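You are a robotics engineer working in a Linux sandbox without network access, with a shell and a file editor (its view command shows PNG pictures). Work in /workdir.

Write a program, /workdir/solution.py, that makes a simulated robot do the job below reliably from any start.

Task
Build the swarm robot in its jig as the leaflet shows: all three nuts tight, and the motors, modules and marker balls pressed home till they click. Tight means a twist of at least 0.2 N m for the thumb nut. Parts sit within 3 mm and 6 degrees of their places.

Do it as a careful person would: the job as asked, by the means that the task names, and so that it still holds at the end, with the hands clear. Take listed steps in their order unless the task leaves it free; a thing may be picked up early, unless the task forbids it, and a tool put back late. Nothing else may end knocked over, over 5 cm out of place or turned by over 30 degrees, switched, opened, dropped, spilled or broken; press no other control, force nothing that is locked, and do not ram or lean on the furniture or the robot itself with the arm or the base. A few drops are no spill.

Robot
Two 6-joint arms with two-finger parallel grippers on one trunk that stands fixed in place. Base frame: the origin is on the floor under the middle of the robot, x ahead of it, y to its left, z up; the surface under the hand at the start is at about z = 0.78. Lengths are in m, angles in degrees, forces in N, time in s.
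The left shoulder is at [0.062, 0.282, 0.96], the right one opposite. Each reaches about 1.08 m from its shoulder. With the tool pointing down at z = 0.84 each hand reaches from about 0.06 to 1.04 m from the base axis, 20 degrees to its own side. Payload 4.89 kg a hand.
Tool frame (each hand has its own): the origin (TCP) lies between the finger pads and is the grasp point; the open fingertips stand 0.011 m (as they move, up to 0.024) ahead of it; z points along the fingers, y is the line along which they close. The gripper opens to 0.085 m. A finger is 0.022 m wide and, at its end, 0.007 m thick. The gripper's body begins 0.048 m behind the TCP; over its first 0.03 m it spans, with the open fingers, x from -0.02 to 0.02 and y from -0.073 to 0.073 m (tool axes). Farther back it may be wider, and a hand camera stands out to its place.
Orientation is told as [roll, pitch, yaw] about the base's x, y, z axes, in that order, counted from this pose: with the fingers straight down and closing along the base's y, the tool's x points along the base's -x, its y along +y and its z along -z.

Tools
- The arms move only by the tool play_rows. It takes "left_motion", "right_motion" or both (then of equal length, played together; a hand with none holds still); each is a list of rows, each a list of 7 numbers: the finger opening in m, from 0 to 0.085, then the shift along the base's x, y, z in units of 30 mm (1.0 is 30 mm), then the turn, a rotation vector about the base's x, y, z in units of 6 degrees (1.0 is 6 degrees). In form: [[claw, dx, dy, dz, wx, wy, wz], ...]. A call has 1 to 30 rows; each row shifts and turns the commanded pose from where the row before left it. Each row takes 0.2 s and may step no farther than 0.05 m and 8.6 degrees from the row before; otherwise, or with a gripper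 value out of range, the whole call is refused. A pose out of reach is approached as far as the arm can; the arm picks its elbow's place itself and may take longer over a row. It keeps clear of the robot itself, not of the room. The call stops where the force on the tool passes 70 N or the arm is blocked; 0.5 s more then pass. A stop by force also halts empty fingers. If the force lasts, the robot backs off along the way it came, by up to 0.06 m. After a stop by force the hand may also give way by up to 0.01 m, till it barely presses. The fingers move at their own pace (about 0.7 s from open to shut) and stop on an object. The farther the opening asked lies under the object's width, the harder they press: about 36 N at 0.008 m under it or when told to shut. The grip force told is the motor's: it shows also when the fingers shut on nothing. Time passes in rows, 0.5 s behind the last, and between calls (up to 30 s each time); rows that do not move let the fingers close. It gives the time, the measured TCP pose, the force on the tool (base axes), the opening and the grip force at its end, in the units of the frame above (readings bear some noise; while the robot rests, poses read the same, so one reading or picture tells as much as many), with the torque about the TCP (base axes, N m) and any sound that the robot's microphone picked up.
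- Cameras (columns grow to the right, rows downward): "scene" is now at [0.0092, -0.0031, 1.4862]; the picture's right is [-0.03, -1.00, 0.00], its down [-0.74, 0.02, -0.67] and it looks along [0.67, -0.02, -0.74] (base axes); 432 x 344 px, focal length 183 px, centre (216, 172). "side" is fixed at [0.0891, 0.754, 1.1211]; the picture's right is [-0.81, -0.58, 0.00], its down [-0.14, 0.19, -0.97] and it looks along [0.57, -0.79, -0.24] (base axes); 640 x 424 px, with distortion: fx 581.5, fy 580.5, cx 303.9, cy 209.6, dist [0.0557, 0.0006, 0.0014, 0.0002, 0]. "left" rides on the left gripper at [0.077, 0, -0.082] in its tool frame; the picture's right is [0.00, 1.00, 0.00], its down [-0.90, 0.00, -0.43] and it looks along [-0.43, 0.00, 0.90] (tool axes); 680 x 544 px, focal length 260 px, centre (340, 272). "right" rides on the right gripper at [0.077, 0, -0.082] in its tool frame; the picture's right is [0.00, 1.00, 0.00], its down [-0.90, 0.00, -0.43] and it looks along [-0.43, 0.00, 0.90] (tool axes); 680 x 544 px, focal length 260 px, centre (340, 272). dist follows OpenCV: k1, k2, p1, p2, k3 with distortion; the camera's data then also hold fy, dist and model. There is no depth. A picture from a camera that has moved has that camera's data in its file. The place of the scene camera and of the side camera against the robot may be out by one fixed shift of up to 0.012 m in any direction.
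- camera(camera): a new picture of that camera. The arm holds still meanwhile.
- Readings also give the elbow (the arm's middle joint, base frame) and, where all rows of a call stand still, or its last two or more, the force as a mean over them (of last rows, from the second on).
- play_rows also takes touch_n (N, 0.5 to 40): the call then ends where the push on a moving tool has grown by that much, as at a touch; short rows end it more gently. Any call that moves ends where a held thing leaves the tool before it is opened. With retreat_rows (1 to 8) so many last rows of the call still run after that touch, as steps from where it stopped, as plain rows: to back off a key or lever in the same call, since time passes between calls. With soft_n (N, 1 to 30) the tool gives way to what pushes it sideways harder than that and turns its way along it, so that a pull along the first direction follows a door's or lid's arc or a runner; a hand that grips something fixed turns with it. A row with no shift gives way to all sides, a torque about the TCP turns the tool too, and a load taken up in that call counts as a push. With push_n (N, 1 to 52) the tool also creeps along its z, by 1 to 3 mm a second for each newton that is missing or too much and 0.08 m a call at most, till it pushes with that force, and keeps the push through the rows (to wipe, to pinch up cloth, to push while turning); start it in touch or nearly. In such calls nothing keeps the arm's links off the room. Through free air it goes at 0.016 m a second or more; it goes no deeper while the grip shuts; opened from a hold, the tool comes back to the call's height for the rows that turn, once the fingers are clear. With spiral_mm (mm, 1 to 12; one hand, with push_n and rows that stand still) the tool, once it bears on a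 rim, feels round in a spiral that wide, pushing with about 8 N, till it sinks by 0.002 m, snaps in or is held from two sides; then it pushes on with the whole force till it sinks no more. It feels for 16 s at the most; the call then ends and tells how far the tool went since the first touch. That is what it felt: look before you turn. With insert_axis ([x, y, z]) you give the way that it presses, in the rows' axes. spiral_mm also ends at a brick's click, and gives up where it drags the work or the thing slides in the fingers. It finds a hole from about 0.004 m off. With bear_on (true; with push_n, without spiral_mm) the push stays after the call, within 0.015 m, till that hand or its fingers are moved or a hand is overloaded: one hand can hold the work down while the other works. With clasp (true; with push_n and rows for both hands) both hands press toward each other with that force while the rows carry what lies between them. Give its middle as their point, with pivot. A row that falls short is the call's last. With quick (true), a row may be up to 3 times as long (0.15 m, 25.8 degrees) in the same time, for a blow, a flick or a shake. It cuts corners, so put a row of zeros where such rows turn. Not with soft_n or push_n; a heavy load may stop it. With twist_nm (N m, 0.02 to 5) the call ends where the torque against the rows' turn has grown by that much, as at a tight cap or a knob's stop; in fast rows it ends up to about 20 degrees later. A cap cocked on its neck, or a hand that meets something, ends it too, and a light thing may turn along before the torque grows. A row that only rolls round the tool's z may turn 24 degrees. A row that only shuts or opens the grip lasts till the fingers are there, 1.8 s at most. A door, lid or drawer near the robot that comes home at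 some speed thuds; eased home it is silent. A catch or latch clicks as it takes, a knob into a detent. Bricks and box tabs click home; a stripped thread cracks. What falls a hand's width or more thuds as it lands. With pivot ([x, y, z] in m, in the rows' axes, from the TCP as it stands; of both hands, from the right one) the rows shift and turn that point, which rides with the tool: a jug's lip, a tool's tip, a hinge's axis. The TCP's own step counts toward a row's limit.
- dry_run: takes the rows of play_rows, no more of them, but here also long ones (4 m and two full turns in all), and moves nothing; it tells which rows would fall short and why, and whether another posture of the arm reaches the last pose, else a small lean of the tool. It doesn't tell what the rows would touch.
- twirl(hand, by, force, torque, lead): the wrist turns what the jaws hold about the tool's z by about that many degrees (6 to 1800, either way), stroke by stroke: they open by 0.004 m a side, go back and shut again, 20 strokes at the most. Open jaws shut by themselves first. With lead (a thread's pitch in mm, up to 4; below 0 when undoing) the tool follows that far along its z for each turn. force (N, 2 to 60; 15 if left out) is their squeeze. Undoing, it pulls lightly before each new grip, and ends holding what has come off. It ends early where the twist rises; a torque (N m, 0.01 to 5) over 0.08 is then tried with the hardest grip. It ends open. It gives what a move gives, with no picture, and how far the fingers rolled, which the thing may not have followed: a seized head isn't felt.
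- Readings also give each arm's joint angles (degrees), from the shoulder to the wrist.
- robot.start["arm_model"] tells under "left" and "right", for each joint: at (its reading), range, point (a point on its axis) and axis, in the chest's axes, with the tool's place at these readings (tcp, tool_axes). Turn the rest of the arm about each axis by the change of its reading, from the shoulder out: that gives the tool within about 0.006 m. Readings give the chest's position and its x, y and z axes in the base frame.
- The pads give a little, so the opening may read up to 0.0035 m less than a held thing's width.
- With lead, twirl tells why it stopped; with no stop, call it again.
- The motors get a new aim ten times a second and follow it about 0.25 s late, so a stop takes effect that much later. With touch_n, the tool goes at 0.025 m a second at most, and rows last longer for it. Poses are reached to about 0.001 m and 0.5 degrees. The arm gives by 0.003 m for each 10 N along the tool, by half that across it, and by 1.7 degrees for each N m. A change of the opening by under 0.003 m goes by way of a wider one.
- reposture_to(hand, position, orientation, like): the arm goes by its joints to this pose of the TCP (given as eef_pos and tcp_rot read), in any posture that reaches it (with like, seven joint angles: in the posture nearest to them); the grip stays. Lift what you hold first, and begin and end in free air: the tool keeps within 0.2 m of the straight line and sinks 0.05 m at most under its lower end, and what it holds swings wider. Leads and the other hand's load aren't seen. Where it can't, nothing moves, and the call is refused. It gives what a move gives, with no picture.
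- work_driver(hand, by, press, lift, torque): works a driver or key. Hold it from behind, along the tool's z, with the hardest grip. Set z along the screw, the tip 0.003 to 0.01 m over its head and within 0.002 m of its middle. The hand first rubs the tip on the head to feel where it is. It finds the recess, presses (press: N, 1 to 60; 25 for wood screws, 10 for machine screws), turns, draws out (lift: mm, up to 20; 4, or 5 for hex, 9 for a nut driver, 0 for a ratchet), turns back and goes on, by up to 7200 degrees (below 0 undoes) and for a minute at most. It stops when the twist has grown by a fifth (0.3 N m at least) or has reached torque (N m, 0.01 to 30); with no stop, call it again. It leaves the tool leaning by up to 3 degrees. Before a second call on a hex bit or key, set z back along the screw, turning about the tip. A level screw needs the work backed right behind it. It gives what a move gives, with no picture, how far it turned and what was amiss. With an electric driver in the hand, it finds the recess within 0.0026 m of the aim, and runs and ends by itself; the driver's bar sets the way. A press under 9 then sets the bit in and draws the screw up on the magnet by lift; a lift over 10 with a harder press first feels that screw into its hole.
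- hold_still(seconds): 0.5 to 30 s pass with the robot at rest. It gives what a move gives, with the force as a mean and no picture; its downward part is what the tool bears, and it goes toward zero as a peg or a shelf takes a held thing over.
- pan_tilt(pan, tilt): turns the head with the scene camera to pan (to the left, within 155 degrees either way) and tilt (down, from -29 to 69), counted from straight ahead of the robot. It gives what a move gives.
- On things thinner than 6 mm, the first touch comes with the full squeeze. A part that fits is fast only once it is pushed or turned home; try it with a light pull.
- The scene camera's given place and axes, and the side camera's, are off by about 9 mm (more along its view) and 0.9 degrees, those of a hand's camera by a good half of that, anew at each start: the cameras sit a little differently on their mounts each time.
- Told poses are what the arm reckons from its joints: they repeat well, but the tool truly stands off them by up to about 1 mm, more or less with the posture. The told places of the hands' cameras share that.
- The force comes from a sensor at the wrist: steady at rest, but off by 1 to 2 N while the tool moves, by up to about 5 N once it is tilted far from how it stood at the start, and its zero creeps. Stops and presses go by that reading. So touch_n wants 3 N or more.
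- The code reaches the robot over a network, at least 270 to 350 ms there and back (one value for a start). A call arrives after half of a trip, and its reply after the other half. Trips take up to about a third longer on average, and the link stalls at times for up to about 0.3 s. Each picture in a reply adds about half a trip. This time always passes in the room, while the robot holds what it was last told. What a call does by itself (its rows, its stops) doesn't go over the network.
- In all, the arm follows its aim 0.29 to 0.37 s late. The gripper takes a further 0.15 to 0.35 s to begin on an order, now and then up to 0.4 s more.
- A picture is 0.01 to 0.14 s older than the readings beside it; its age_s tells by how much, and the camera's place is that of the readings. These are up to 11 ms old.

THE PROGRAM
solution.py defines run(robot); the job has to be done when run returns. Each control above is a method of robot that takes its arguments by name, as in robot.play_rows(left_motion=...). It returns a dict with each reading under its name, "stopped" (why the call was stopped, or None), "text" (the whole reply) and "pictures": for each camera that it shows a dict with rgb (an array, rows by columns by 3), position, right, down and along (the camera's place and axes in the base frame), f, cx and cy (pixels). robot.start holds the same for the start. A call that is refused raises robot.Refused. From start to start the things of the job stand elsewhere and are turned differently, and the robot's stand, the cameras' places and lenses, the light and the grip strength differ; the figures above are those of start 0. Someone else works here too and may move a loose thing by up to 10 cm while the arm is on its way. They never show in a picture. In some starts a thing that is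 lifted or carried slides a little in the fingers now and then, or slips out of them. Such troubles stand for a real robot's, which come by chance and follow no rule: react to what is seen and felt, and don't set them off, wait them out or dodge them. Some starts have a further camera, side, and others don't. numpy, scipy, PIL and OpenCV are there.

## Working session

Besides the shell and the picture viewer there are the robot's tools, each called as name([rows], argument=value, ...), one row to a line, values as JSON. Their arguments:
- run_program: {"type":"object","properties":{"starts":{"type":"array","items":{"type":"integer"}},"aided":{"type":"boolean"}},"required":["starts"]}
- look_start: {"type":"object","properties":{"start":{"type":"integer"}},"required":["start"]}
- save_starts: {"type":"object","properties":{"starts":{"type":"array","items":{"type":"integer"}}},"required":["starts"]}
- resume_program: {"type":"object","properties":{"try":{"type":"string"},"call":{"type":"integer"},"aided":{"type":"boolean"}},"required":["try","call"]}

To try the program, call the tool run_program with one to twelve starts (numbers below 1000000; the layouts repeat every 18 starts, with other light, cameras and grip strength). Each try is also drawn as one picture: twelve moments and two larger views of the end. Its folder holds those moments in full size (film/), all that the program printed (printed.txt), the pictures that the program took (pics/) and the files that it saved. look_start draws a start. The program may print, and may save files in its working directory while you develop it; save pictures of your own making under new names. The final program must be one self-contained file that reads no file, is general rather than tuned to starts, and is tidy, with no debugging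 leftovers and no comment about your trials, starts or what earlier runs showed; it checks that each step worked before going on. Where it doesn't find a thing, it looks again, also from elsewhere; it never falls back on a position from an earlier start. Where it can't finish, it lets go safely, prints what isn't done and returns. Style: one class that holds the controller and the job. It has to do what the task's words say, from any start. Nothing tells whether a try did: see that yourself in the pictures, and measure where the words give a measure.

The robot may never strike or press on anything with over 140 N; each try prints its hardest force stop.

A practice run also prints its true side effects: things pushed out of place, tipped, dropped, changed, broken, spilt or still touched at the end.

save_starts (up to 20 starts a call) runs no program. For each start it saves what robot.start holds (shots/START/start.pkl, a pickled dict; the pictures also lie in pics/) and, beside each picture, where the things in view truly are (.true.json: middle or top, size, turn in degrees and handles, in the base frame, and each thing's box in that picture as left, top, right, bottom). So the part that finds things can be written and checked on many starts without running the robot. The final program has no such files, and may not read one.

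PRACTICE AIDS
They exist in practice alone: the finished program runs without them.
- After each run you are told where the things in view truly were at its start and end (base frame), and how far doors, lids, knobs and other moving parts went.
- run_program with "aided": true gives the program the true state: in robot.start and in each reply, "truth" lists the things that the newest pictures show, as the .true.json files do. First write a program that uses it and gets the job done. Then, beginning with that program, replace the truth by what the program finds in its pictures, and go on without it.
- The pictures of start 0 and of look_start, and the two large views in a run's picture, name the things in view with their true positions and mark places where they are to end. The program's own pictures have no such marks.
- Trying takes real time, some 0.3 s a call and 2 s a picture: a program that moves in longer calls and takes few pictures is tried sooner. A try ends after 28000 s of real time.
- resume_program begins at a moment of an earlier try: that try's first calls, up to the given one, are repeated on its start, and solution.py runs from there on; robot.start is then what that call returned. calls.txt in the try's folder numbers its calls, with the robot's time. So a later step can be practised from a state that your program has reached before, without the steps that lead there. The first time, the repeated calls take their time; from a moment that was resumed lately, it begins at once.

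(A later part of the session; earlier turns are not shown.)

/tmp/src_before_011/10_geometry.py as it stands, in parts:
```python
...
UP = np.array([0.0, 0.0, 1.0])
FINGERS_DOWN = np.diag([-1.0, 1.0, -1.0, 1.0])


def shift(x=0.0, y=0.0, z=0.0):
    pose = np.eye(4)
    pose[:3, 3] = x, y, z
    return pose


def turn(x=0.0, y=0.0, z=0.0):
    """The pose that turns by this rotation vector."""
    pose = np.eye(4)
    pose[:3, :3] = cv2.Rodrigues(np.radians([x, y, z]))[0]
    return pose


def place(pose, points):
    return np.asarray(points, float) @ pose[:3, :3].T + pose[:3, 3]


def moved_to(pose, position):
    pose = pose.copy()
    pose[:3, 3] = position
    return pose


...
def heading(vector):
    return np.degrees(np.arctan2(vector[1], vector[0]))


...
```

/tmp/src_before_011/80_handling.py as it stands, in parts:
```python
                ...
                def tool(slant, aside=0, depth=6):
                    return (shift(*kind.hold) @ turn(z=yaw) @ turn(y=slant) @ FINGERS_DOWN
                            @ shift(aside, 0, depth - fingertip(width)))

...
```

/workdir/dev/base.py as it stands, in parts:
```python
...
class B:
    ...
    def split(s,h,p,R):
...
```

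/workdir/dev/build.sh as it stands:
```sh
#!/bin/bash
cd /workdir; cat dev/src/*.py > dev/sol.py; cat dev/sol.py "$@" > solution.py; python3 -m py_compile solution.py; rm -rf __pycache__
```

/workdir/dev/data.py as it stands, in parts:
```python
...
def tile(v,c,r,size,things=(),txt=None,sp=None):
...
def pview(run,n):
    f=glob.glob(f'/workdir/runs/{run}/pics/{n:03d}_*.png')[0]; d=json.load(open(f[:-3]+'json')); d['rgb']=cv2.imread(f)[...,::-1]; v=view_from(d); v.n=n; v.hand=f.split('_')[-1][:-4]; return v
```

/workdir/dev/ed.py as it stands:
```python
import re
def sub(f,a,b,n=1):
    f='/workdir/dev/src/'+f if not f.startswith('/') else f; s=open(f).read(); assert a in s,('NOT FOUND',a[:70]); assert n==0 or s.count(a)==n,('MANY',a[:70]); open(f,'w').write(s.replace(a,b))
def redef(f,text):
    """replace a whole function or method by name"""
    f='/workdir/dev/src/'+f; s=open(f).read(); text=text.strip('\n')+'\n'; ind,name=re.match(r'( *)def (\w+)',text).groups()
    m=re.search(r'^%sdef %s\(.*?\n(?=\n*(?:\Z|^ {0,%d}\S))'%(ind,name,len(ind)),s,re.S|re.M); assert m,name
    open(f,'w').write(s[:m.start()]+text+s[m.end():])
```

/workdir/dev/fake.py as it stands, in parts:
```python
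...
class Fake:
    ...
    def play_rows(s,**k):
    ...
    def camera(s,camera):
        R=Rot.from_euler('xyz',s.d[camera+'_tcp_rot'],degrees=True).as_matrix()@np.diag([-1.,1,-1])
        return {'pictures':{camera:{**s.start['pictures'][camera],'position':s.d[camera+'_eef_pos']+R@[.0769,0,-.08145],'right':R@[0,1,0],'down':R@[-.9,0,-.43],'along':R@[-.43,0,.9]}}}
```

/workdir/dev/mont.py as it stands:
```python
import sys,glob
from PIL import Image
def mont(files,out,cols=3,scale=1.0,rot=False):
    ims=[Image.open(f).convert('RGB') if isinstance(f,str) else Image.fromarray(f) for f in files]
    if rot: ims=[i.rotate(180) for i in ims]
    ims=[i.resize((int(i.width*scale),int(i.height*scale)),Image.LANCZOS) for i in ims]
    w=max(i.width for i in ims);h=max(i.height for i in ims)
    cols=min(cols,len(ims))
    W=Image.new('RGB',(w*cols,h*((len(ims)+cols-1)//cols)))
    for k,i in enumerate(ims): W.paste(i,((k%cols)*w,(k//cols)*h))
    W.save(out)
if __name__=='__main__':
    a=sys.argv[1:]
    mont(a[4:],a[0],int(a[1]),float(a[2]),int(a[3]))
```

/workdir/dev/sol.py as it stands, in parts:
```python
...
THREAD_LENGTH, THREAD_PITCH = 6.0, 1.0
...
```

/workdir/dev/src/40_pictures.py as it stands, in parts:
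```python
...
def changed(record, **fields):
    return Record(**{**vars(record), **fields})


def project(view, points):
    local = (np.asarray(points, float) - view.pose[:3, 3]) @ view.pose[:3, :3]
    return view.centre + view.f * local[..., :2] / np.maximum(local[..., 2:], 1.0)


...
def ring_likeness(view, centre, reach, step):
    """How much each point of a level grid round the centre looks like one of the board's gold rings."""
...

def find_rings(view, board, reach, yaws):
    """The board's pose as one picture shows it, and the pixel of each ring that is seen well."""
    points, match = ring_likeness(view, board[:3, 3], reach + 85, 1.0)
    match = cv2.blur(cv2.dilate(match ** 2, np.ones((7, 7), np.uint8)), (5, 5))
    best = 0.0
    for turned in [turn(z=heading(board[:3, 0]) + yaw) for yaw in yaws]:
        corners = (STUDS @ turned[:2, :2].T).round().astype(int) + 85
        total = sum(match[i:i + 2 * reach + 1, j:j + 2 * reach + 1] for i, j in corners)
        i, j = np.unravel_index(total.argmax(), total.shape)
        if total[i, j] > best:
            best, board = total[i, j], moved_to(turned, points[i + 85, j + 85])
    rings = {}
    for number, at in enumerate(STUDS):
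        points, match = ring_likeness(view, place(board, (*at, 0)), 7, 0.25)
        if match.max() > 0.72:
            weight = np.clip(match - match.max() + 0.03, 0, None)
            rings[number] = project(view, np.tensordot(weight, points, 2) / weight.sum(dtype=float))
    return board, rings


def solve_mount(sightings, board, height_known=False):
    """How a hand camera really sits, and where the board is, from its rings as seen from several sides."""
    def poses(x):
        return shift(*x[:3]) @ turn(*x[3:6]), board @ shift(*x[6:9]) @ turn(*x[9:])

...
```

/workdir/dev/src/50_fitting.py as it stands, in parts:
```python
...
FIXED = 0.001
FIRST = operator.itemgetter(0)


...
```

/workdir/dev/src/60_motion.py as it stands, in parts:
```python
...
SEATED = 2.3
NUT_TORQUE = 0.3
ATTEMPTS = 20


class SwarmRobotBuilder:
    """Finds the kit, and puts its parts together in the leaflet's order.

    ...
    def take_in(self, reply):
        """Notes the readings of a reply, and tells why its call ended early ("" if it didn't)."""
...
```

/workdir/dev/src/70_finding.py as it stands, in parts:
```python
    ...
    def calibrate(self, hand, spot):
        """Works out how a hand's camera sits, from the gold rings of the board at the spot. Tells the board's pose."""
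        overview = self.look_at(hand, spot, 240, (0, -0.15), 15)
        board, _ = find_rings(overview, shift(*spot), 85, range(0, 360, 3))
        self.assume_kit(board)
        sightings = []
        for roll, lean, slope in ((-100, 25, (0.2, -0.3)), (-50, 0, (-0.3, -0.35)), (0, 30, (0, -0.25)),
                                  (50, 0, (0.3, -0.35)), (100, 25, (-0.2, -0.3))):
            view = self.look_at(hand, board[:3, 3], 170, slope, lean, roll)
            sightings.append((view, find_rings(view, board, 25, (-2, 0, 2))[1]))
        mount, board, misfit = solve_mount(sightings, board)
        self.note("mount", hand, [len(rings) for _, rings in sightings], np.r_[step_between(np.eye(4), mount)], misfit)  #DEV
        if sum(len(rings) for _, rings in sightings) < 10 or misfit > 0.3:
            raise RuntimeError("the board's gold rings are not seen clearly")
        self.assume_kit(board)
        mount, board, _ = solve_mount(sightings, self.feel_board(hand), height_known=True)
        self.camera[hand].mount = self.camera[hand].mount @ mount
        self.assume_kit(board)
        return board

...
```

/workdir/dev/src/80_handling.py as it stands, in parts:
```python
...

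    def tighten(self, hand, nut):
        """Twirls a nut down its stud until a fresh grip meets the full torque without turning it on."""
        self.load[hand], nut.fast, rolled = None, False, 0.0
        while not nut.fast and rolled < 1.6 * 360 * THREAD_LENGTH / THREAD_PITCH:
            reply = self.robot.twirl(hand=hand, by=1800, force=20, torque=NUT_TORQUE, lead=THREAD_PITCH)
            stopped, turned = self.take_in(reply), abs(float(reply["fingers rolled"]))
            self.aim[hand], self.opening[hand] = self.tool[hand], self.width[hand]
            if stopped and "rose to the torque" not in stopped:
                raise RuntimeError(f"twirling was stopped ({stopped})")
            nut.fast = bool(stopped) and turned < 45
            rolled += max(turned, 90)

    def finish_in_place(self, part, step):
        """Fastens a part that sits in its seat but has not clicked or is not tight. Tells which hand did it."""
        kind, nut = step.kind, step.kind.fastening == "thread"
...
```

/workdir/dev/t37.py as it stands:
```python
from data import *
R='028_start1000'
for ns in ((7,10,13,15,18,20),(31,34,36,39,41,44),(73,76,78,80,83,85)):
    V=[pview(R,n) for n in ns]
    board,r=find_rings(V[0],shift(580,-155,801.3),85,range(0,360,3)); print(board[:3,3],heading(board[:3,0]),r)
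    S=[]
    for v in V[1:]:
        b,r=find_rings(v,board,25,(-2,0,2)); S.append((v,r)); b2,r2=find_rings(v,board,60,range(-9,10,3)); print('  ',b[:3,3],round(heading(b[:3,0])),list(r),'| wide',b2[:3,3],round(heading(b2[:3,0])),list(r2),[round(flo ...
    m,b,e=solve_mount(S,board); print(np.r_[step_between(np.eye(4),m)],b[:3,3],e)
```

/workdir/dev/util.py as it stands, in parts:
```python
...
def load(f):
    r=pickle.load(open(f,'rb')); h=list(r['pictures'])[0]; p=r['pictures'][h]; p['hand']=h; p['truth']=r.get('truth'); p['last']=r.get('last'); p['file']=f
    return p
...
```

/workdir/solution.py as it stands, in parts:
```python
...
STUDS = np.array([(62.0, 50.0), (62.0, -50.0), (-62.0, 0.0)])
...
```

```bash
cd /workdir/dev && export OMP_NUM_THREADS=1 OPENBLAS_NUM_THREADS=1 && python - <<'E'
from ed import *
redef('40_pictures.py','''
def find_rings(view, board, reach, yaws):
    """The board's pose as one picture shows it, and the pixel of each ring that is seen well.

    The camera may truly sit well ahead of its told place or behind it, so several such places are tried.
    """
    ranked = []
    for trial in [changed(view, pose=view.pose @ shift(z=ahead)) for ahead in range(-32, 33, 8)]:
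        points, match = ring_likeness(trial, board[:3, 3], reach + 85, 1.0)
        match = cv2.blur(cv2.dilate(match ** 2, np.ones((7, 7), np.uint8)), (5, 5))
        for turned in [turn(z=heading(board[:3, 0]) + yaw) for yaw in yaws]:
            corners = (STUDS @ turned[:2, :2].T).round().astype(int) + 85
            total = sum(match[i:i + 2 * reach + 1, j:j + 2 * reach + 1] for i, j in corners)
            i, j = np.unravel_index(total.argmax(), total.shape)
            ranked.append((total[i, j], trial, moved_to(turned, points[i + 85, j + 85])))
    _, view, board = max(ranked, key=FIRST)
    rings = {}
    for number, at in enumerate(STUDS):
        points, match = ring_likeness(view, place(board, (*at, 0)), 8, 0.25)
        if match.max() > 0.72:
            weight = np.clip(match - match.max() + 0.03, 0, None)
            rings[number] = project(view, np.tensordot(weight, points, 2) / weight.sum(dtype=float))
    return board, rings
'''.replace('trial','moved').replace('moved_to(turned','moved_to(turned'))
sub('50_fitting.py','FIRST = operator.itemgetter(0)\n','')
sub('10_geometry.py','FINGERS_DOWN = np.diag([-1.0, 1.0, -1.0, 1.0])\n','FINGERS_DOWN = np.diag([-1.0, 1.0, -1.0, 1.0])\nFIRST = operator.itemgetter(0)\n')
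sub('70_finding.py','find_rings(view, board, 25, (-2, 0, 2))','find_rings(view, board, 30, range(-6, 7, 2))')
E
./build.sh; sed -i 's/25,(-2,0,2)/30,range(-6,7,2)/' t37.py; time python t37.py
cat > n1.py <<'E'
import numpy as np
def run(robot):
    h=min(('left','right'),key=lambda h:robot.start[h+'_eef_pos'][2])
    def show(tag,r): print(tag,r['t'],r[h+'_eef_pos'],r[h+'_tcp_rot'],r[h+'_force'],r[h+'_torque'],r[h+'_grip_width'],r[h+'_finger_force'],(r['stopped'] or '')[:80],r.get('fingers rolled'),r.get('strokes'),r.get('heard'))
    def nut():
        r=robot.camera(camera=h); print('   ',[(t['centre'],t['yaw']) for t in r['truth'] if t['name'] in('thumb nut',) and t['centre'][2]>0.82],[(t['centre'],t['yaw']) for t in r['truth'] if t['name']=='circuit board'])
    show('start',robot.start); nut()
    for i in range(4):
        show('twirl',robot.twirl(hand=h,by=1800,force=20,torque=0.3,lead=1.0)); nut()
    for f in (40,60):
        show('twirl%d'%f,robot.twirl(hand=h,by=360,force=f,torque=0.3,lead=1.0)); nut()
E
cp n1.py ../solution.py; sed -n 340,347p ../runs/028_start1002/calls.txt
```

```text
[ 582.  -155.   801.3] 0.0 {0: array([430.45, 243.86]), 1: array([354.79, 287.69]), 2: array([315.53, 184.78])}
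   [ 581.  -158.   801.3] 0 [0, 1, 2] | wide [ 581.  -158.   801.3] 0 [0, 1, 2] [0.91, 0.91, 0.92]
   [ 582.  -157.   801.3] 0 [0, 1, 2] | wide [ 582.  -157.   801.3] 0 [0, 1, 2] [0.87, 0.9, 0.72]
   [ 582.  -155.   801.3] 0 [0, 1, 2] | wide [ 582.  -155.   801.3] 0 [0, 1, 2] [0.94, 0.9, 0.95]
   [ 581.  -154.   801.3] 0 [0, 1] | wide [ 581.  -154.   801.3] 0 [0, 1] [0.93, 0.9, 0.65]
   [ 579.  -154.   801.3] 0 [0, 1, 2] | wide [ 579.  -154.   801.3] 0 [0, 1, 2] [0.93, 0.9, 0.91]
[-3.17 -1.24 16.06 -0.01  0.35  0.22] [ 580.96 -154.73  801.22] 0.061360421834478984
[ 584.  -151.   801.3] 0.0 {0: array([379.57, 293.42]), 1: array([297.24, 280.19]), 2: array([369.91, 188.06])}
   [ 583.  -160.   801.3] 0 [0, 1, 2] | wide [ 583.  -160.   801.3] 0 [0, 1, 2] [0.84, 0.83, 0.82]
   [ 587.  -155.   801.3] 0 [0, 1, 2] | wide [ 587.  -155.   801.3] 0 [0, 1, 2] [0.78, 0.85, 0.27]
   [ 585.  -151.   801.3] 0 [0, 1, 2] | wide [ 585.  -151.   801.3] 0 [0, 1, 2] [0.9, 0.89, 0.82]
   [ 581.  -149.   801.3] 0 [0, 1, 2] | wide [ 581.  -149.   801.3] 0 [0, 1, 2] [0.76, 0.81, 0.26]
   [ 576.  -153.   801.3] 0 [0, 1, 2] | wide [ 576.  -153.   801.3] 0 [0, 1, 2] [0.9, 0.89, 0.76]
[-3.46 -3.66 18.65  0.09  0.14  0.03] [ 579.96 -154.72  801.42] 0.07955920103989911
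[ 584.  -152.   801.3] 0.0 {0: array([354.06, 296.46]), 1: array([271.84, 280.52]), 2: array([342.3 , 193.06])}
   [ 583.  -160.   801.3] 0 [0, 1, 2] | wide [ 583.  -160.   801.3] 0 [0, 1, 2] [0.73, 0.81, 0.81]
   [ 587.  -155.   801.3] 0 [0, 1, 2] | wide [ 587.  -155.   801.3] 0 [0, 1, 2] [0.79, 0.85, 0.26]
   [ 585.  -151.   801.3] 0 [0, 1, 2] | wide [ 585.  -151.   801.3] 0 [0, 1, 2] [0.9, 0.89, 0.86]
   [ 581.  -149.   801.3] 0 [0, 1, 2] | wide [ 581.  -149.   801.3] 0 [0, 1, 2] [0.77, 0.81, 0.25]
   [ 576.  -154.   801.3] 0 [0, 1, 2] | wide [ 576.  -154.   801.3] 0 [0, 1, 2] [0.89, 0.89, 0.75]
[-3.59 -3.79 18.76  0.04  0.18 -0.05] [ 580.08 -154.76  801.35] 0.06990764151782969
340 648.0 s play_rows
341 649.4 s play_rows
342 649.7 s camera
343 651.4 s play_rows
344 653.6 s play_rows
345 655.5 s play_rows
346 720.6 s twirl
347 784.2 s twirl
real	0m5.418s
user	0m5.216s
sys	0m0.200s
```

resume_program(try="028_start1002", call=347, aided=true)

```text
start 1002: the program ran to its end; ended at 1038 s after 13 calls; force stops 0; side effects: none; picture: runs/029_start1002/film.png
truly, at the start (base frame, m): battery pack middle [0.493, 0.116, 0.799], turned 117.0 degrees; spacer middle [0.49, 0.352, 0.798], turned 115.0 degrees; spacer middle [0.679, 0.361, 0.807], turned -149.0 degrees; spacer middle [0.529, -0.109, 0.807], turned -36.0 degrees; circuit board middle [0.63, -0.205, 0.82], turned -90.0 degrees; gear motor middle [0.665, 0.25, 0.805], turned 0.0 degrees; gear motor middle [0.492, -0.357, 0.801], turned -4.0 degrees; thumb nut middle [0.573, 0.1, 0.796], turned 120.0 degrees; thumb nut middle [0.531, 0.269, 0.796], turned 107.0 degrees; thumb nut middle [0.561, 0.393, 0.792], turned -174.0 degrees; radio module middle [0.742, 0.067, 0.803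], turned 82.0 degrees; sensor module middle [0.514, -0.3, 0.803], turned -117.0 degrees; marker ball middle [0.684, -0.452, 0.793], turned 149.0 degrees; marker ball middle [0.496, -0.455, 0.793], turned -15.0 degrees; marker ball middle [0.586, -0.352, 0.802], turned -124.0 degrees; robot chassis middle [0.63, -0.02, 0.823], turned -90.0 degrees
truly, at the end (base frame, m): battery pack middle [0.662, -0.021, 0.817], turned -91.0 degrees; spacer middle [0.567, -0.019, 0.823], turned 77.0 degrees; spacer middle [0.692, -0.071, 0.823], turned 177.0 degrees; spacer middle [0.692, 0.029, 0.823], turned -33.0 degrees; circuit board middle [0.63, -0.019, 0.862], turned -91.0 degrees; gear motor middle [0.608, 0.027, 0.816], turned -91.0 degrees; gear motor middle [0.607, -0.067, 0.816], turned -91.0 degrees; thumb nut middle [0.692, 0.029, 0.85], turned 144.0 degrees; thumb nut middle [0.531, 0.269, 0.796], turned 107.0 degrees; thumb nut middle [0.561, 0.393, 0.792], turned -174.0 degrees; radio module middle [0.742, 0.067, 0.803], turned 82.0 degrees; sensor module middle [0.514, -0.3, 0.803], turned -117.0 degrees; marker ball middle [0.684, -0.452, 0.793], turned 149.0 degrees; marker ball middle [0.496, -0.455, 0.793], turned -15.0 degrees; marker ball middle [0.586, -0.352, 0.802], turned -124.0 degrees; robot chassis middle [0.63, -0.02, 0.823], turned -90.0 degrees
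start 784.2 [0.6917, 0.0307, 0.871] [-0.5, -0.4, -175.5] [-0.2, 0.8, 0.4] [-0.08, -0.02, -0.01] 0.0396 0.0  900.0 6 None
    [([0.692, 0.03, 0.851], 12.0)] [([0.63, -0.019, 0.862], -90.0)]
twirl 835.4 [0.6931, 0.0306, 0.8708] [-0.4, 0.4, -99.0] [-0.4, 0.0, 0.9] [0.04, -0.06, 0.0] 0.0392 0.0 the twist at the wrist rose to the torque asked for 463.0 5 None
    [([0.693, 0.029, 0.85], 154.0)] [([0.631, -0.02, 0.862], -91.0)]
twirl 848.6 [0.6932, 0.0308, 0.8709] [-0.3, 0.4, -104.0] [0.4, 0.8, 0.4] [-0.09, 0.05, -0.01] 0.0385 0.0 the twist at the wrist rose to the torque asked for 0.0 2 None
    [([0.693, 0.029, 0.85], 151.0)] [([0.631, -0.019, 0.862], -91.0)]
twirl 916.1 [0.6925, 0.0297, 0.8707] [0.3, -0.5, 63.0] [-0.1, 0.2, 0.5] [-0.01, -0.03, 0.01] 0.0381 0.0 the twist at the wrist rose to the torque asked for 515.0 7 None
    [([0.692, 0.029, 0.85], 148.0)] [([0.63, -0.019, 0.862], -91.0)]
twirl 957.5 [0.6927, 0.0302, 0.8704] [0.2, 0.0, -10.0] [-1.1, -0.1, 0.3] [0.04, -0.15, 0.0] 0.0389 0.0 the twist at the wrist rose to the torque asked for 341.0 5 None
    [([0.692, 0.029, 0.85], 147.0)] [([0.63, -0.019, 0.862], -91.0)]
twirl40 992.0 [0.6933, 0.0308, 0.8698] [-0.2, 0.0, -130.1] [-1.1, 0.5, 0.9] [-0.05, -0.18, -0.01] 0.0389 0.0  360.0 4 None
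    [([0.692, 0.029, 0.85], 145.0)] [([0.63, -0.019, 0.862], -91.0)]
twirl60 1037.6 [0.6934, 0.0309, 0.8699] [-0.3, 0.3, -129.6] [0.1, 0.1, -0.3] [0.0, 0.02, 0.02] 0.0392 0.1  360.0 4 None
    [([0.692, 0.029, 0.85], 144.0)] [([0.63, -0.019, 0.862], -91.0)]
```

```bash
cd /workdir && cat runs/023_start216/printed.txt; for d in runs/024_start2* runs/022_start2* runs/019_start* runs/012_start*; do echo -n "$d: "; grep -h "twirl" $d/moves.txt | grep -o "'stopped.*" | sed "s/'stopped': 'the twist at the wrist rose to the torque asked for', //; s/'fingers rolled': //; s/, 'strokes': /\//; s/}//" | tr '\n' ' '; grep -B1 -m1 twirl $d/moves.txt | head -1 | grep -o "g 0.02[0-9]* [0-9.]*"; echo; done | grep -v "^$" | grep " g "
```

```text
twist 0.15 speed 0.5 stop tool -0.5 Tz 0.01 -0.13 grip 40.1 nut 0.0 
twist 0.2 speed 0.5 stop tool -0.3 Tz 0.0 -0.02 grip 39.5 nut 0.0 
twist 0.25 speed 0.5 stop tool -0.5 Tz 0.0 -0.13 grip 39.3 nut 0.0 
twirl 30 0.3 0.0 2 rose to the torque asked for nut 0.0 
twirl 30 0.3 7.0 2 rose to the torque asked for nut -2.0 
twist 0.2 speed 1 stop tool -1.3 Tz -0.01 -0.19 grip 40.3 nut 0.0 
twist 0.3 speed 1 stop tool -2.0 Tz 0.0 -0.17 grip 39.9 nut 0.0 
twirl 60 0.4 0.0 2 rose to the torque asked for nut -4.0 
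twist 0.2 speed 0.5 stop tool -0.2 Tz 0.0 -0.02 grip 40.4 nut 0.0 
twist 0.3 speed 1 stop tool -0.5 Tz 0.07 -0.13 grip 39.8 nut 0.0 
twirl 60 0.5 0.0 2 rose to the torque asked for nut -1.0 
twist 0.2 speed -0.5 stop tool 5.8 Tz 0.01 0.08 grip 39.8 nut 1.0 
twist 0.2 speed -1 stop tool 6.1 Tz 0.02 0.13 grip 39.8 nut 0.0 
runs/024_start220: 226.0/4 0.0/2 128.0/3 0.0/2 253.0/4 0.0/2 g 0.0248 43.0
runs/024_start237: 181.0/4 0.0/2 181.0/4 0.0/2 253.0/4 1.0/2 g 0.0248 30.8
runs/024_start241: 'stopped': 'the grip shut on nothing', 110.0/2 283.0/5 0.0/2 264.0/5 0.0/2 257.0/5 0.0/2 g 0.0247 20.5
runs/024_start249: 279.0/4 20.0/2 228.0/4 20.0/2 259.0/4 0.0/2 g 0.0253 27.7
runs/024_start257: 229.0/4 1.0/2 280.0/4 0.0/2 255.0/4 0.0/2 g 0.0255 37.2
runs/022_start216: 224.0/4 190.0/4 250.0/4 g 0.0257 39.4
runs/022_start219: 191.0/4 271.0/4 296.0/4 g 0.0256 21.2
runs/022_start223: 227.0/4 278.0/4 382.0/5 g 0.0248 30.3
runs/022_start224: 237.0/5 303.0/4 282.0/5 g 0.0255 22.6
runs/022_start225: 202.0/4 227.0/4 253.0/4 g 0.0256 31.0
runs/022_start227: 253.0/4 279.0/4 253.0/4 g 0.0252 34.7
runs/019_start124: 426.0/5 635.0/6 310.0/4 g 0.026 21.4
runs/019_start132: 253.0/4 181.0/4 253.0/4 g 0.0256 35.6
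runs/019_start38: 273.0/5 283.0/5 407.0/5 g 0.0248 22.4
runs/019_start45: 275.0/4 274.0/4 299.0/4 g 0.0256 26.9
runs/019_start46: 255.0/4 274.0/4 280.0/4 g 0.0249 26.7
runs/019_start53: 254.0/4 291.0/5 292.0/5 g 0.0248 23.9
runs/012_start0: 280.0/4 181.0/4 254.0/4 g 0.0255 29.8
runs/012_start1: 203.0/4 228.0/4 274.0/4 g 0.0252 33.9
runs/012_start11: 226.0/4 278.0/4 252.0/4 g 0.0256 32.9
runs/012_start14: 227.0/4 253.0/4 305.0/4 g 0.0257 32.1
runs/012_start15: 279.0/4 228.0/4 382.0/5 g 0.0259 28.3
runs/012_start20: 302.0/4 200.0/4 303.0/4 g 0.0255 28.3
runs/012_start4: 259.0/5 181.0/4 280.0/4 g 0.0251 24.4
runs/012_start5: 247.0/4 248.0/4 299.0/4 g 0.0259 19.9
runs/012_start7: 288.0/5 276.0/4 276.0/4 g 0.0252 23.3
runs/012_start8: 361.0/5 278.0/4 304.0/4 g 0.0255 27.2
```

```bash
cd /workdir/dev && cat > n2.py <<'E'
import numpy as np
def run(robot):
    h=min(('left','right'),key=lambda h:robot.start[h+'_eef_pos'][2]); p=np.array(robot.start[h+'_eef_pos'])
    W=lambda d:(d+180)%360-180
    def yaw():
        T=robot.camera(camera=h)['truth']; t=min((t for t in T if t['name']=='thumb nut'),key=lambda t:np.linalg.norm(np.array(t['centre'])-p)); return t['yaw']
    def rows(R,**o): return robot.play_rows(**{h+'_motion':R},**o)
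    def trial(tw,speed,n):
        a=rows([[0,0,0,0,0,0,0]]*4)
        b=rows([[0,0,0,0,0,0,-speed/6]]*n,**({'twist_nm':tw} if tw else {}))
        print('twist',tw,'speed',speed,'stop' if b['stopped'] else 'NO STOP','tool %.1f'%W(b[h+'_tcp_rot'][2]-a[h+'_tcp_rot'][2]),'Tz',a[h+'_torque'][2],b[h+'_torque'][2],'F',b[h+'_force'],'grip',a[h+'_finger_force'],a[h+'_grip_width'],'nut',yaw(),b.get('heard') or '')
        rows([[0.038,0,0,0,0,0,0]]*3); d=W(a[h+'_tcp_rot'][2]-b[h+'_tcp_rot'][2]); rows([[0.038,0,0,0,0,0,d/60]]*10)
    rows([[0.038,0,0,0,0,0,3]]*10)
    trial(0,8,21)
    for t in (0,0,0,0,0,0): trial(t,1,10)
    for t in (0.1,0.15,0.2,0.25,0.3): trial(t,1,20)
    for s in (4,12,24): trial(0,s,int(48/s))
    for t in (0.2,0.25,0.3,0.35): trial(t,4,10)
E
cp n2.py ../solution.py; grep -h "{'left_motion': 3}\|{'right_motion': 3}" ../runs/024_start237/moves.txt | grep -o "'[a-z]*_motion.*" | awk '{print $1,$(NF-1),$NF}' | awk '$3>5' | sort | uniq | awk '{printf "%s %s %s; ",substr($1,2,1),$2,$3}' | cut -c1-900
```

```text
l 0.0135 31.4; l 0.0135 32.3; l 0.02 30.8; l 0.02 31.0; l 0.02 31.3; l 0.024 37.8; l 0.024 38.1; l 0.024 38.2; l 0.024 38.6; l 0.0255 31.6; l 0.0255 32.2; l 0.034 38.1; l 0.034 38.2; r 0.0127 32.3; r 0.0127 33.0; r 0.0127 34.1; r 0.0127 34.7; r 0.0132 29.1; r 0.0132 29.4; r 0.0135 26.8; r 0.0135 26.9; r 0.014 29.5; r 0.014 33.5; r 0.014 34.1; r 0.0185 26.1; r 0.0185 26.9; r 0.0185 28.5; r 0.0185 29.2; r 0.0187 26.8; r 0.0187 27.0; r 0.02 29.8; r 0.02 29.9; r 0.02 31.2; r 0.02 31.6; r 0.024 30.9; r 0.024 31.1; r 0.024 31.4; r 0.0248 31.0; r 0.0248 31.2; r 0.0248 38.1; r 0.0248 38.6; r 0.026 31.7; r 0.026 32.6; r 0.026 33.4; 
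```

resume_program(try="028_start1002", call=347, aided=true)

```text
start 1002: the program ran to its end; ended at 996 s after 96 calls; force stops 0; side effects: none; picture: runs/030_start1002/film.png
truly, at the start (base frame, m): battery pack middle [0.493, 0.116, 0.799], turned 117.0 degrees; spacer middle [0.49, 0.352, 0.798], turned 115.0 degrees; spacer middle [0.679, 0.361, 0.807], turned -149.0 degrees; spacer middle [0.529, -0.109, 0.807], turned -36.0 degrees; circuit board middle [0.63, -0.205, 0.82], turned -90.0 degrees; gear motor middle [0.665, 0.25, 0.805], turned 0.0 degrees; gear motor middle [0.492, -0.357, 0.801], turned -4.0 degrees; thumb nut middle [0.573, 0.1, 0.796], turned 120.0 degrees; thumb nut middle [0.531, 0.269, 0.796], turned 107.0 degrees; thumb nut middle [0.561, 0.393, 0.792], turned -174.0 degrees; radio module middle [0.742, 0.067, 0.803], turned 82.0 degrees; sensor module middle [0.514, -0.3, 0.803], turned -117.0 degrees; marker ball middle [0.684, -0.452, 0.793], turned 149.0 degrees; marker ball middle [0.496, -0.455, 0.793], turned -15.0 degrees; marker ball middle [0.586, -0.352, 0.802], turned -124.0 degrees; robot chassis middle [0.63, -0.02, 0.823], turned -90.0 degrees
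truly, at the end (base frame, m): battery pack middle [0.662, -0.02, 0.817], turned -90.0 degrees; spacer middle [0.567, -0.019, 0.823], turned 77.0 degrees; spacer middle [0.692, -0.071, 0.823], turned 177.0 degrees; spacer middle [0.692, 0.029, 0.823], turned -33.0 degrees; circuit board middle [0.63, -0.019, 0.862], turned -91.0 degrees; gear motor middle [0.608, 0.027, 0.816], turned -91.0 degrees; gear motor middle [0.607, -0.067, 0.816], turned -91.0 degrees; thumb nut middle [0.692, 0.029, 0.85], turned 149.0 degrees; thumb nut middle [0.531, 0.269, 0.796], turned 107.0 degrees; thumb nut middle [0.561, 0.393, 0.792], turned -174.0 degrees; radio module middle [0.742, 0.067, 0.803], turned 82.0 degrees; sensor module middle [0.514, -0.3, 0.803], turned -117.0 degrees; marker ball middle [0.684, -0.452, 0.793], turned 149.0 degrees; marker ball middle [0.496, -0.455, 0.793], turned -15.0 degrees; marker ball middle [0.586, -0.352, 0.802], turned -124.0 degrees; robot chassis middle [0.63, -0.02, 0.823], turned -90.0 degrees
twist 0 speed 8 NO STOP tool -168.2 Tz 0.01 0.01 F [0.6, 1.5, 0.3] grip 20.2 0.0255 nut -157.0 
twist 0 speed 1 NO STOP tool -10.0 Tz -0.01 0.03 F [-0.2, 0.0, 0.2] grip 19.2 0.0259 nut -167.0 
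twist 0 speed 1 NO STOP tool -9.9 Tz 0.0 0.05 F [-0.3, 0.2, 0.5] grip 19.5 0.0255 nut -177.0 
twist 0 speed 1 NO STOP tool -9.8 Tz -0.01 0.06 F [-0.4, 0.1, 0.9] grip 19.8 0.0248 nut 173.0 
twist 0 speed 1 NO STOP tool -9.8 Tz -0.01 0.08 F [-0.5, -0.3, 0.5] grip 20.3 0.0255 nut 173.0 
twist 0 speed 1 NO STOP tool -9.8 Tz -0.01 0.06 F [-0.7, 0.2, 0.5] grip 20.0 0.0255 nut 172.0 
twist 0 speed 1 NO STOP tool -9.8 Tz 0.0 0.05 F [-0.3, 0.0, -0.1] grip 19.8 0.0255 nut 172.0 
twist 0.1 speed 1 stop tool -10.9 Tz -0.01 -0.07 F [0.0, -0.3, 0.7] grip 19.4 0.0255 nut 172.0 
twist 0.15 speed 1 stop tool -17.0 Tz 0.01 -0.03 F [0.1, 0.7, 0.6] grip 19.9 0.0259 nut 167.0 
twist 0.2 speed 1 NO STOP tool -19.5 Tz 0.0 0.14 F [-0.3, 0.2, 0.2] grip 19.8 0.0259 nut 164.0 
twist 0.25 speed 1 NO STOP tool -20.0 Tz 0.01 0.14 F [-0.2, 0.1, 0.8] grip 20.4 0.0259 nut 163.0 
twist 0.3 speed 1 NO STOP tool -19.6 Tz 0.01 0.12 F [-0.7, 0.4, 0.3] grip 19.9 0.0259 nut 162.0 
twist 0 speed 4 NO STOP tool -47.6 Tz 0.01 0.17 F [-0.2, 0.3, 0.8] grip 19.7 0.0259 nut 152.0 
twist 0 speed 12 NO STOP tool -47.5 Tz 0.01 0.14 F [0.0, 1.0, 0.5] grip 20.3 0.0252 nut 152.0 
twist 0 speed 24 NO STOP tool -47.8 Tz 0.0 0.14 F [-1.3, -0.2, 0.2] grip 19.7 0.0252 nut 150.0 
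twist 0.2 speed 4 stop tool -0.8 Tz 0.02 -0.03 F [-1.3, 0.2, 0.0] grip 20.1 0.0252 nut 150.0 
twist 0.25 speed 4 stop tool -1.3 Tz 0.03 -0.04 F [-0.3, 0.8, 0.7] grip 19.6 0.0252 nut 150.0 
twist 0.3 speed 4 NO STOP tool -39.9 Tz 0.02 0.23 F [-0.3, 0.9, -0.5] grip 19.6 0.0252 nut 149.0 
twist 0.35 speed 4 NO STOP tool -39.9 Tz 0.01 0.25 F [-1.1, -0.1, 0.1] grip 20.2 0.0252 nut 149.0
```

```bash
cd /workdir/dev
cat > n1.py <<'E'
import numpy as np
def run(robot):
    h=min(('left','right'),key=lambda h:robot.start[h+'_eef_pos'][2])
    def show(tag,r): print(tag,r['t'],r[h+'_eef_pos'],r[h+'_tcp_rot'],r[h+'_force'],(r['stopped'] or '')[:80],r.get('fingers rolled'),r.get('strokes'),r.get('heard'),end=' ')
    def nut():
        r=robot.camera(camera=h); print([(t['centre'][2],t['yaw']) for t in r['truth'] if t['name'] in('thumb nut',) and t['centre'][2]>0.82])
    for by,t in [(1800,0.35)]+[(360,t) for t in (0.35,0.35,0.3,0.3,0.27,0.27,0.24,0.24,0.24)]:
        show('twirl %.2f'%t,robot.twirl(hand=h,by=by,force=20,torque=t,lead=1.0)); nut()
E
cp n1.py ../solution.py
```

```text
(no output)
```

resume_program(try="028_start1002", call=347, aided=true)

```text
start 1002: the program ran to its end; ended at 1047 s after 20 calls; force stops 0; side effects: none; picture: runs/031_start1002/film.png
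truly, at the start (base frame, m): battery pack middle [0.493, 0.116, 0.799], turned 117.0 degrees; spacer middle [0.49, 0.352, 0.798], turned 115.0 degrees; spacer middle [0.679, 0.361, 0.807], turned -149.0 degrees; spacer middle [0.529, -0.109, 0.807], turned -36.0 degrees; circuit board middle [0.63, -0.205, 0.82], turned -90.0 degrees; gear motor middle [0.665, 0.25, 0.805], turned 0.0 degrees; gear motor middle [0.492, -0.357, 0.801], turned -4.0 degrees; thumb nut middle [0.573, 0.1, 0.796], turned 120.0 degrees; thumb nut middle [0.531, 0.269, 0.796], turned 107.0 degrees; thumb nut middle [0.561, 0.393, 0.792], turned -174.0 degrees; radio module middle [0.742, 0.067, 0.803], turned 82.0 degrees; sensor module middle [0.514, -0.3, 0.803], turned -117.0 degrees; marker ball middle [0.684, -0.452, 0.793], turned 149.0 degrees; marker ball middle [0.496, -0.455, 0.793], turned -15.0 degrees; marker ball middle [0.586, -0.352, 0.802], turned -124.0 degrees; robot chassis middle [0.63, -0.02, 0.823], turned -90.0 degrees
truly, at the end (base frame, m): battery pack middle [0.663, -0.02, 0.817], turned -91.0 degrees; spacer middle [0.568, -0.019, 0.823], turned 77.0 degrees; spacer middle [0.692, -0.071, 0.823], turned 177.0 degrees; spacer middle [0.692, 0.029, 0.823], turned -33.0 degrees; circuit board middle [0.631, -0.019, 0.862], turned -91.0 degrees; gear motor middle [0.609, 0.027, 0.816], turned -91.0 degrees; gear motor middle [0.608, -0.067, 0.816], turned -91.0 degrees; thumb nut middle [0.693, 0.029, 0.85], turned 143.0 degrees; thumb nut middle [0.531, 0.269, 0.796], turned 107.0 degrees; thumb nut middle [0.561, 0.393, 0.792], turned -174.0 degrees; radio module middle [0.742, 0.067, 0.803], turned 82.0 degrees; sensor module middle [0.514, -0.3, 0.803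], turned -117.0 degrees; marker ball middle [0.684, -0.452, 0.793], turned 149.0 degrees; marker ball middle [0.496, -0.455, 0.793], turned -15.0 degrees; marker ball middle [0.586, -0.352, 0.802], turned -124.0 degrees; robot chassis middle [0.63, -0.02, 0.823], turned -90.0 degrees
twirl 0.35 835.9 [0.6928, 0.0309, 0.8705] [-0.3, 0.1, -119.8] [-0.3, 0.4, 0.9] it turns too hard, or the strokes slip, at about 0.30 N m 445.0 5 None [(0.85, 149.0)]
twirl 0.35 868.2 [0.6927, 0.0296, 0.8702] [-0.4, 0.2, -119.5] [0.0, 0.7, 1.0]  360.0 3 None [(0.85, 148.0)]
twirl 0.35 900.6 [0.6929, 0.0296, 0.87] [-0.4, 0.3, -119.7] [-0.3, 0.6, 0.8]  360.0 3 None [(0.85, 147.0)]
twirl 0.30 932.7 [0.693, 0.0302, 0.8694] [-0.1, 0.5, -119.4] [-0.3, 0.4, 0.5]  360.0 3 None [(0.85, 146.0)]
twirl 0.30 974.7 [0.6932, 0.03, 0.8693] [0.4, 0.5, -58.3] [-0.6, 0.3, 0.4]  360.0 4 None [(0.85, 145.0)]
twirl 0.27 990.2 [0.6932, 0.0309, 0.8695] [0.0, 0.4, -110.8] [-0.7, 0.7, -0.3] the twist at the wrist rose to the torque asked for 43.0 2 None [(0.85, 144.0)]
twirl 0.27 1006.8 [0.6932, 0.0311, 0.8696] [0.2, 0.3, -110.3] [-0.9, 1.0, 0.8] the twist at the wrist rose to the torque asked for 58.0 2 None [(0.85, 144.0)]
twirl 0.24 1019.9 [0.6932, 0.0312, 0.8697] [0.2, 0.3, -110.1] [-0.5, 0.8, 0.7] the twist at the wrist rose to the torque asked for 0.0 2 None [(0.85, 144.0)]
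twirl 0.24 1033.3 [0.6932, 0.0313, 0.8698] [0.2, 0.2, -110.1] [-0.7, -0.2, 0.3] the twist at the wrist rose to the torque asked for 0.0 2 None [(0.85, 144.0)]
twirl 0.24 1046.0 [0.6934, 0.0316, 0.8697] [0.1, 0.2, -110.3] [-0.5, 0.2, 0.6] the twist at the wrist rose to the torque asked for 0.0 2 None [(0.85, 143.0)]
```

```bash
cd /workdir/dev && python - <<'E'
from ed import *
redef('80_handling.py','''
    def tighten(self, hand, nut):
        """Twirls a nut down its stud until a fresh grip meets the torque asked for without turning it on."""
        self.load[hand] = None
        for degrees, torque in TWIRLS:
            reply = self.robot.twirl(hand=hand, by=degrees, force=20, torque=torque, lead=THREAD_PITCH)
            stopped = self.take_in(reply)
            self.aim[hand], self.opening[hand] = self.tool[hand], self.width[hand]
            nut.fast = "rose to the torque" in stopped and abs(float(reply["fingers rolled"])) < 45
            if nut.fast:
                break
            if stopped and "rose to the torque" not in stopped and "turns too hard" not in stopped:
                raise RuntimeError(f"twirling was stopped ({stopped})")
''')
sub('60_motion.py','''NUT_TORQUE = 0.3
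ATTEMPTS = 20
''','''ATTEMPTS = 20

# How far, and to what torque in N m, a nut is twirled time after time. A weak grip slips short of the first torques.
TWIRLS = [(1800, 0.35)] * 3 + [(360, torque) for torque in (0.35, 0.33, 0.3, 0.27, 0.25, 0.24)]
''')
E
./build.sh; cd ..; for s in 1004 1006; do awk '$1>=96 && $1<=150 {printf "%s:%s%s ",$1,$2,substr($4,1,1)}' runs/028_start$s/calls.txt; echo; done; ls runs/028_start1004/film
```

```text
96:172.0p 97:172.4c 98:174.6p 99:174.9c 100:206.8p 101:207.1c 102:209.8p 103:210.1c 104:212.6p 105:212.9c 106:216.3p 107:218.4p 108:218.8c 109:220.4p 110:222.8p 111:225.1p 112:226.7p 113:227.8p 114:229.3p 115:232.9p 116:233.3c 117:236.1p 118:236.5c 119:239.1p 120:239.5c 121:243.2p 122:243.5c 123:246.2p 124:246.5c 125:248.9p 126:249.4c 127:258.0p 128:260.1p 129:260.4c 130:262.1p 131:264.5p 132:266.7p 133:268.4p 134:270.0p 135:277.0p 136:278.9p 137:281.3p 138:281.6c 139:283.3p 140:285.2p 141:287.3p 142:290.1p 143:291.9p 144:293.6p 145:294.9p 146:297.3p 147:297.7c 148:300.3p 149:300.7c 150:303.2p 
96:189.7p 97:190.0c 98:192.6p 99:192.9c 100:195.3p 101:195.6c 102:198.2p 103:198.5c 104:201.1p 105:201.4c 106:203.8p 107:204.1c 108:208.7p 109:210.2p 110:210.6c 111:212.1p 112:214.5p 113:216.7p 114:218.3p 115:219.8p 116:223.5p 117:227.5p 118:227.8c 119:230.6p 120:230.9c 121:233.6p 122:233.9c 123:237.3p 124:239.7p 125:240.0c 126:242.5p 127:242.9c 128:245.2p 129:245.6c 130:251.9p 131:252.3c 132:254.8p 133:255.2c 134:257.6p 135:257.9c 136:262.0p 137:263.6p 138:263.9c 139:265.5p 140:267.9p 141:270.2p 142:271.8p 143:273.5p 144:278.2p 145:280.6p 146:281.1c 147:282.6p 148:285.1p 149:287.1p 150:288.8p 
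00_0s.png
01_50s.png
02_90s.png
03_149s.png
04_277s.png
05_385s.png
06_591s.png
07_819s.png
08_1051s.png
09_1381s.png
10_1614s.png
11_1945s.png
```

```bash
cd /workdir/dev && export OMP_NUM_THREADS=1 OPENBLAS_NUM_THREADS=1 && cat > t34.py <<'E'
from data import *
rows=[]
for R,ns,c in (('028_start1004',(101,105,108,122,124,129),(544,408,801)),('028_start1006',(103,107,110,125,131,138),(514,344,801))):
    rows.append(np.hstack([tile(pview(R,n),np.array(c,float),70,255,txt=str(n)) for n in ns]))
cv2.imwrite('o.png',np.vstack(rows)[...,::-1])
E
python t34.py
```

```text
Traceback (most recent call last):
  File "/workdir/dev/t34.py", line 4, in <module>
    rows.append(np.hstack([tile(pview(R,n),np.array(c,float),70,255,txt=str(n)) for n in ns]))
                                ~~~~~^^^^^
  File "/workdir/dev/data.py", line 61, in pview
    f=glob.glob(f'/workdir/runs/{run}/pics/{n:03d}_*.png')[0]; d=json.load(open(f[:-3]+'json')); d['rgb']=cv2.imread(f)[...,::-1]; v=view_from(d); v.n=n; v.hand=f.split('_')[-1][:-4]; return v
      ~~~~~~~~~~~~~~~~~~~~~~~~~~~~~~~~~~~~~~~~~~~~~~~~~~~~^^^
IndexError: list index out of range
```

View /workdir/dev/o.png

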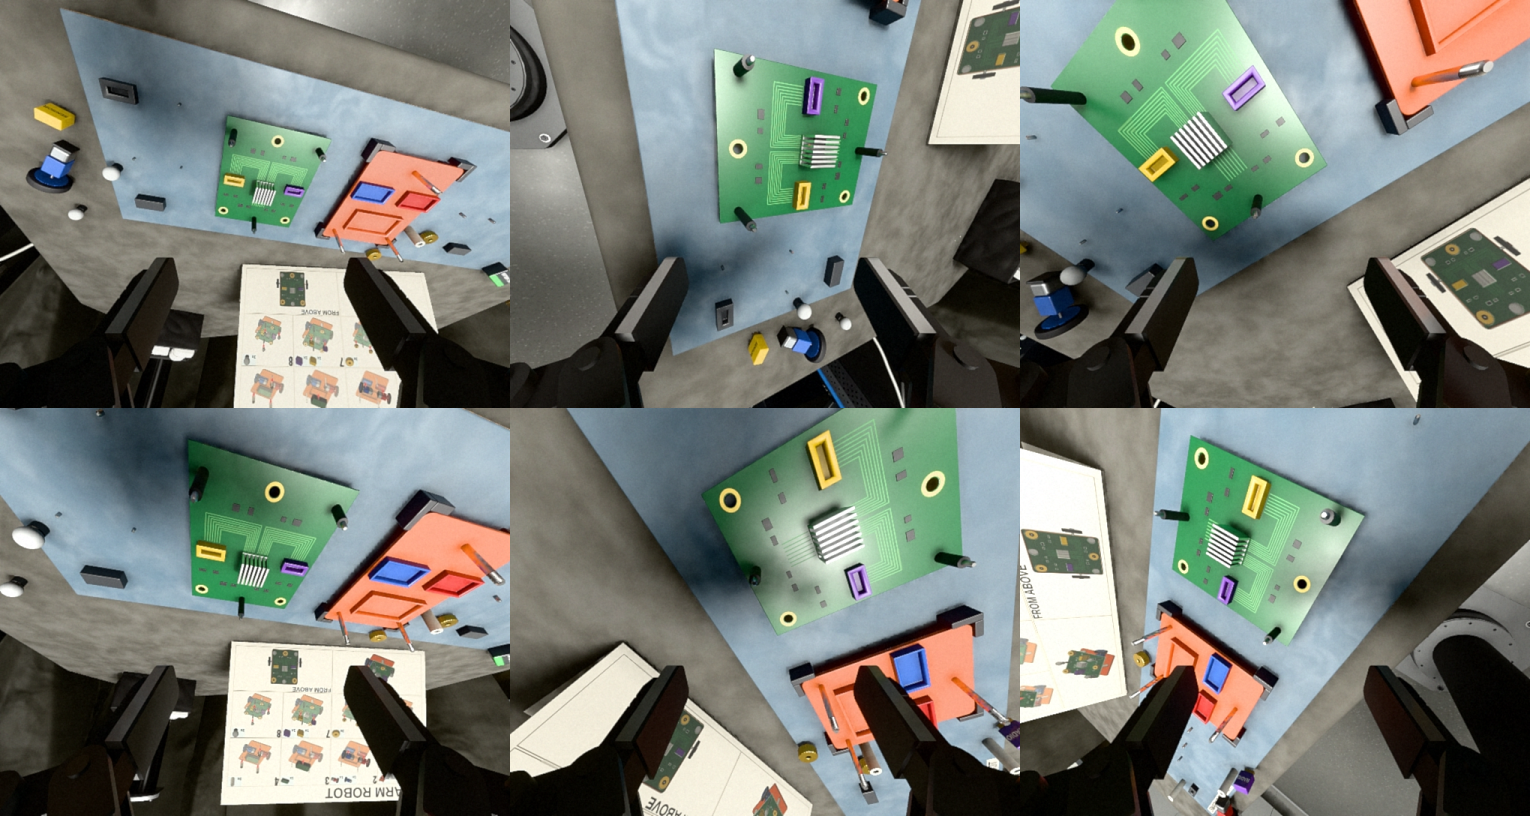

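```bash
cd /workdir; for s in 1004 1006; do ls runs/028_start$s/pics/*.png | xargs -n1 basename | sed 's/.png//' | tr '\n' ' '; echo; done | cut -c1-900
```

```text
000_left 000_right 000_scene 000_side 005_scene 007_left 010_left 013_left 015_left 018_left 020_left 032_right 035_right 037_right 040_right 042_right 045_right 057_left 060_left 062_left 066_right 069_right 071_right 073_right 076_right 078_right 080_right 083_right 085_right 087_right 090_right 092_right 096_left 098_left 101_left 103_left 106_left 109_left 111_left 113_left 115_left 118_left 120_left 122_left 125_left 127_left 129_left 133_left 142_left 144_left 146_left 148_left 151_left 153_left 157_left 167_left 177_left 179_left 181_left 185_right 187_right 189_right 194_left 203_left 210_left 212_left 215_left 217_left 219_left 221_left 224_left 233_left 242_left 244_left 246_left 248_left 250_left 253_left 256_left 265_left 274_left 277_left 279_left 281_left 283_left 285_left 288_left 297_left 307_left 309_left 311_left 313_left 315_left 317_left 321_left 336_left 338_left 340
000_left 000_right 000_scene 000_side 005_scene 008_left 010_left 013_left 015_left 018_left 020_left 032_right 035_right 037_right 040_right 042_right 045_right 054_right 057_right 060_right 062_right 064_right 067_right 069_right 072_right 074_right 076_right 079_right 081_right 083_right 086_right 088_right 092_left 094_left 097_left 099_left 102_left 104_left 106_left 108_left 111_left 113_left 115_left 118_left 121_left 123_left 125_left 127_left 130_left 132_left 135_left 145_right 147_right 149_right 153_left 155_left 157_left 160_left 162_left 164_left 167_left 177_left 184_left 186_left 189_left 192_right 194_right 196_right 200_right 209_right 216_right 219_right 221_right 224_left 226_left 228_left 233_right 242_right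 250_right 252_right 255_right 258_left 260_left 262_left 267_right 275_right 285_right 287_right 289_right 292_left 295_left 297_left 300_left 314_left 316_left 
```

```bash
cd /workdir; for s in 1004 1006 1002; do grep camera runs/028_start$s/calls.txt | awk '{printf "%s ",$1}' | cut -c1-250; echo; grep -c camera runs/028_start$s/calls.txt; ls runs/028_start$s/pics/*.png | wc -l; tail -1 runs/028_start$s/calls.txt; done; head -8 runs/028_start1004/calls.txt
```

```text
4 6 8 10 12 14 16 25 27 29 31 33 35 44 46 48 51 53 55 57 59 61 63 65 67 69 71 73 76 78 80 82 85 87 89 91 93 95 97 99 101 103 105 108 116 118 120 122 124 126 129 138 147 149 151 154 156 158 162 170 177 179 181 183 185 187 190 198 206 208 210 212 214 2

202
206
717 1945.0 s play_rows
4 6 8 10 12 14 16 25 27 29 31 33 35 42 44 46 48 50 52 54 56 58 60 62 64 66 68 70 73 75 77 79 81 83 85 87 89 91 93 95 97 99 101 103 105 107 110 118 120 122 125 127 129 131 133 135 138 146 153 155 157 160 162 164 167 175 182 184 186 189 191 193 197 205

202
206
698 1838.8 s play_rows
4 6 8 10 12 14 16 25 27 29 31 33 35 43 45 47 49 51 53 55 57 59 61 63 65 67 69 71 74 76 78 80 82 84 86 88 90 92 94 96 99 101 103 106 108 110 112 114 116 120 128 135 137 139 142 144 146 149 157 164 166 168 171 173 175 178 186 194 196 198 201 203 205 20

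204
208
717 3210.4 s play_rows
1 2.6 s play_rows
2 5.9 s play_rows
3 7.3 s pan_tilt
4 7.7 s camera
5 12.3 s play_rows
6 12.7 s camera
7 16.8 s play_rows
8 17.2 s camera
```

```bash
cd /workdir/dev && export OMP_NUM_THREADS=1 OPENBLAS_NUM_THREADS=1 && cat >> data.py <<'E'
def cview(run,call):
    cs=[int(l.split()[0]) for l in open(f'/workdir/runs/{run}/calls.txt') if 'camera' in l]; ps=sorted(n for n in (int(os.path.basename(f).split('_')[0]) for f in glob.glob(f'/workdir/runs/{run}/pics/*.png')) if n)
    return pview(run,ps[cs.index(call)])
E
sed -i 's/pview/cview/' t34.py; python t34.py
```

```text
(no output)
```

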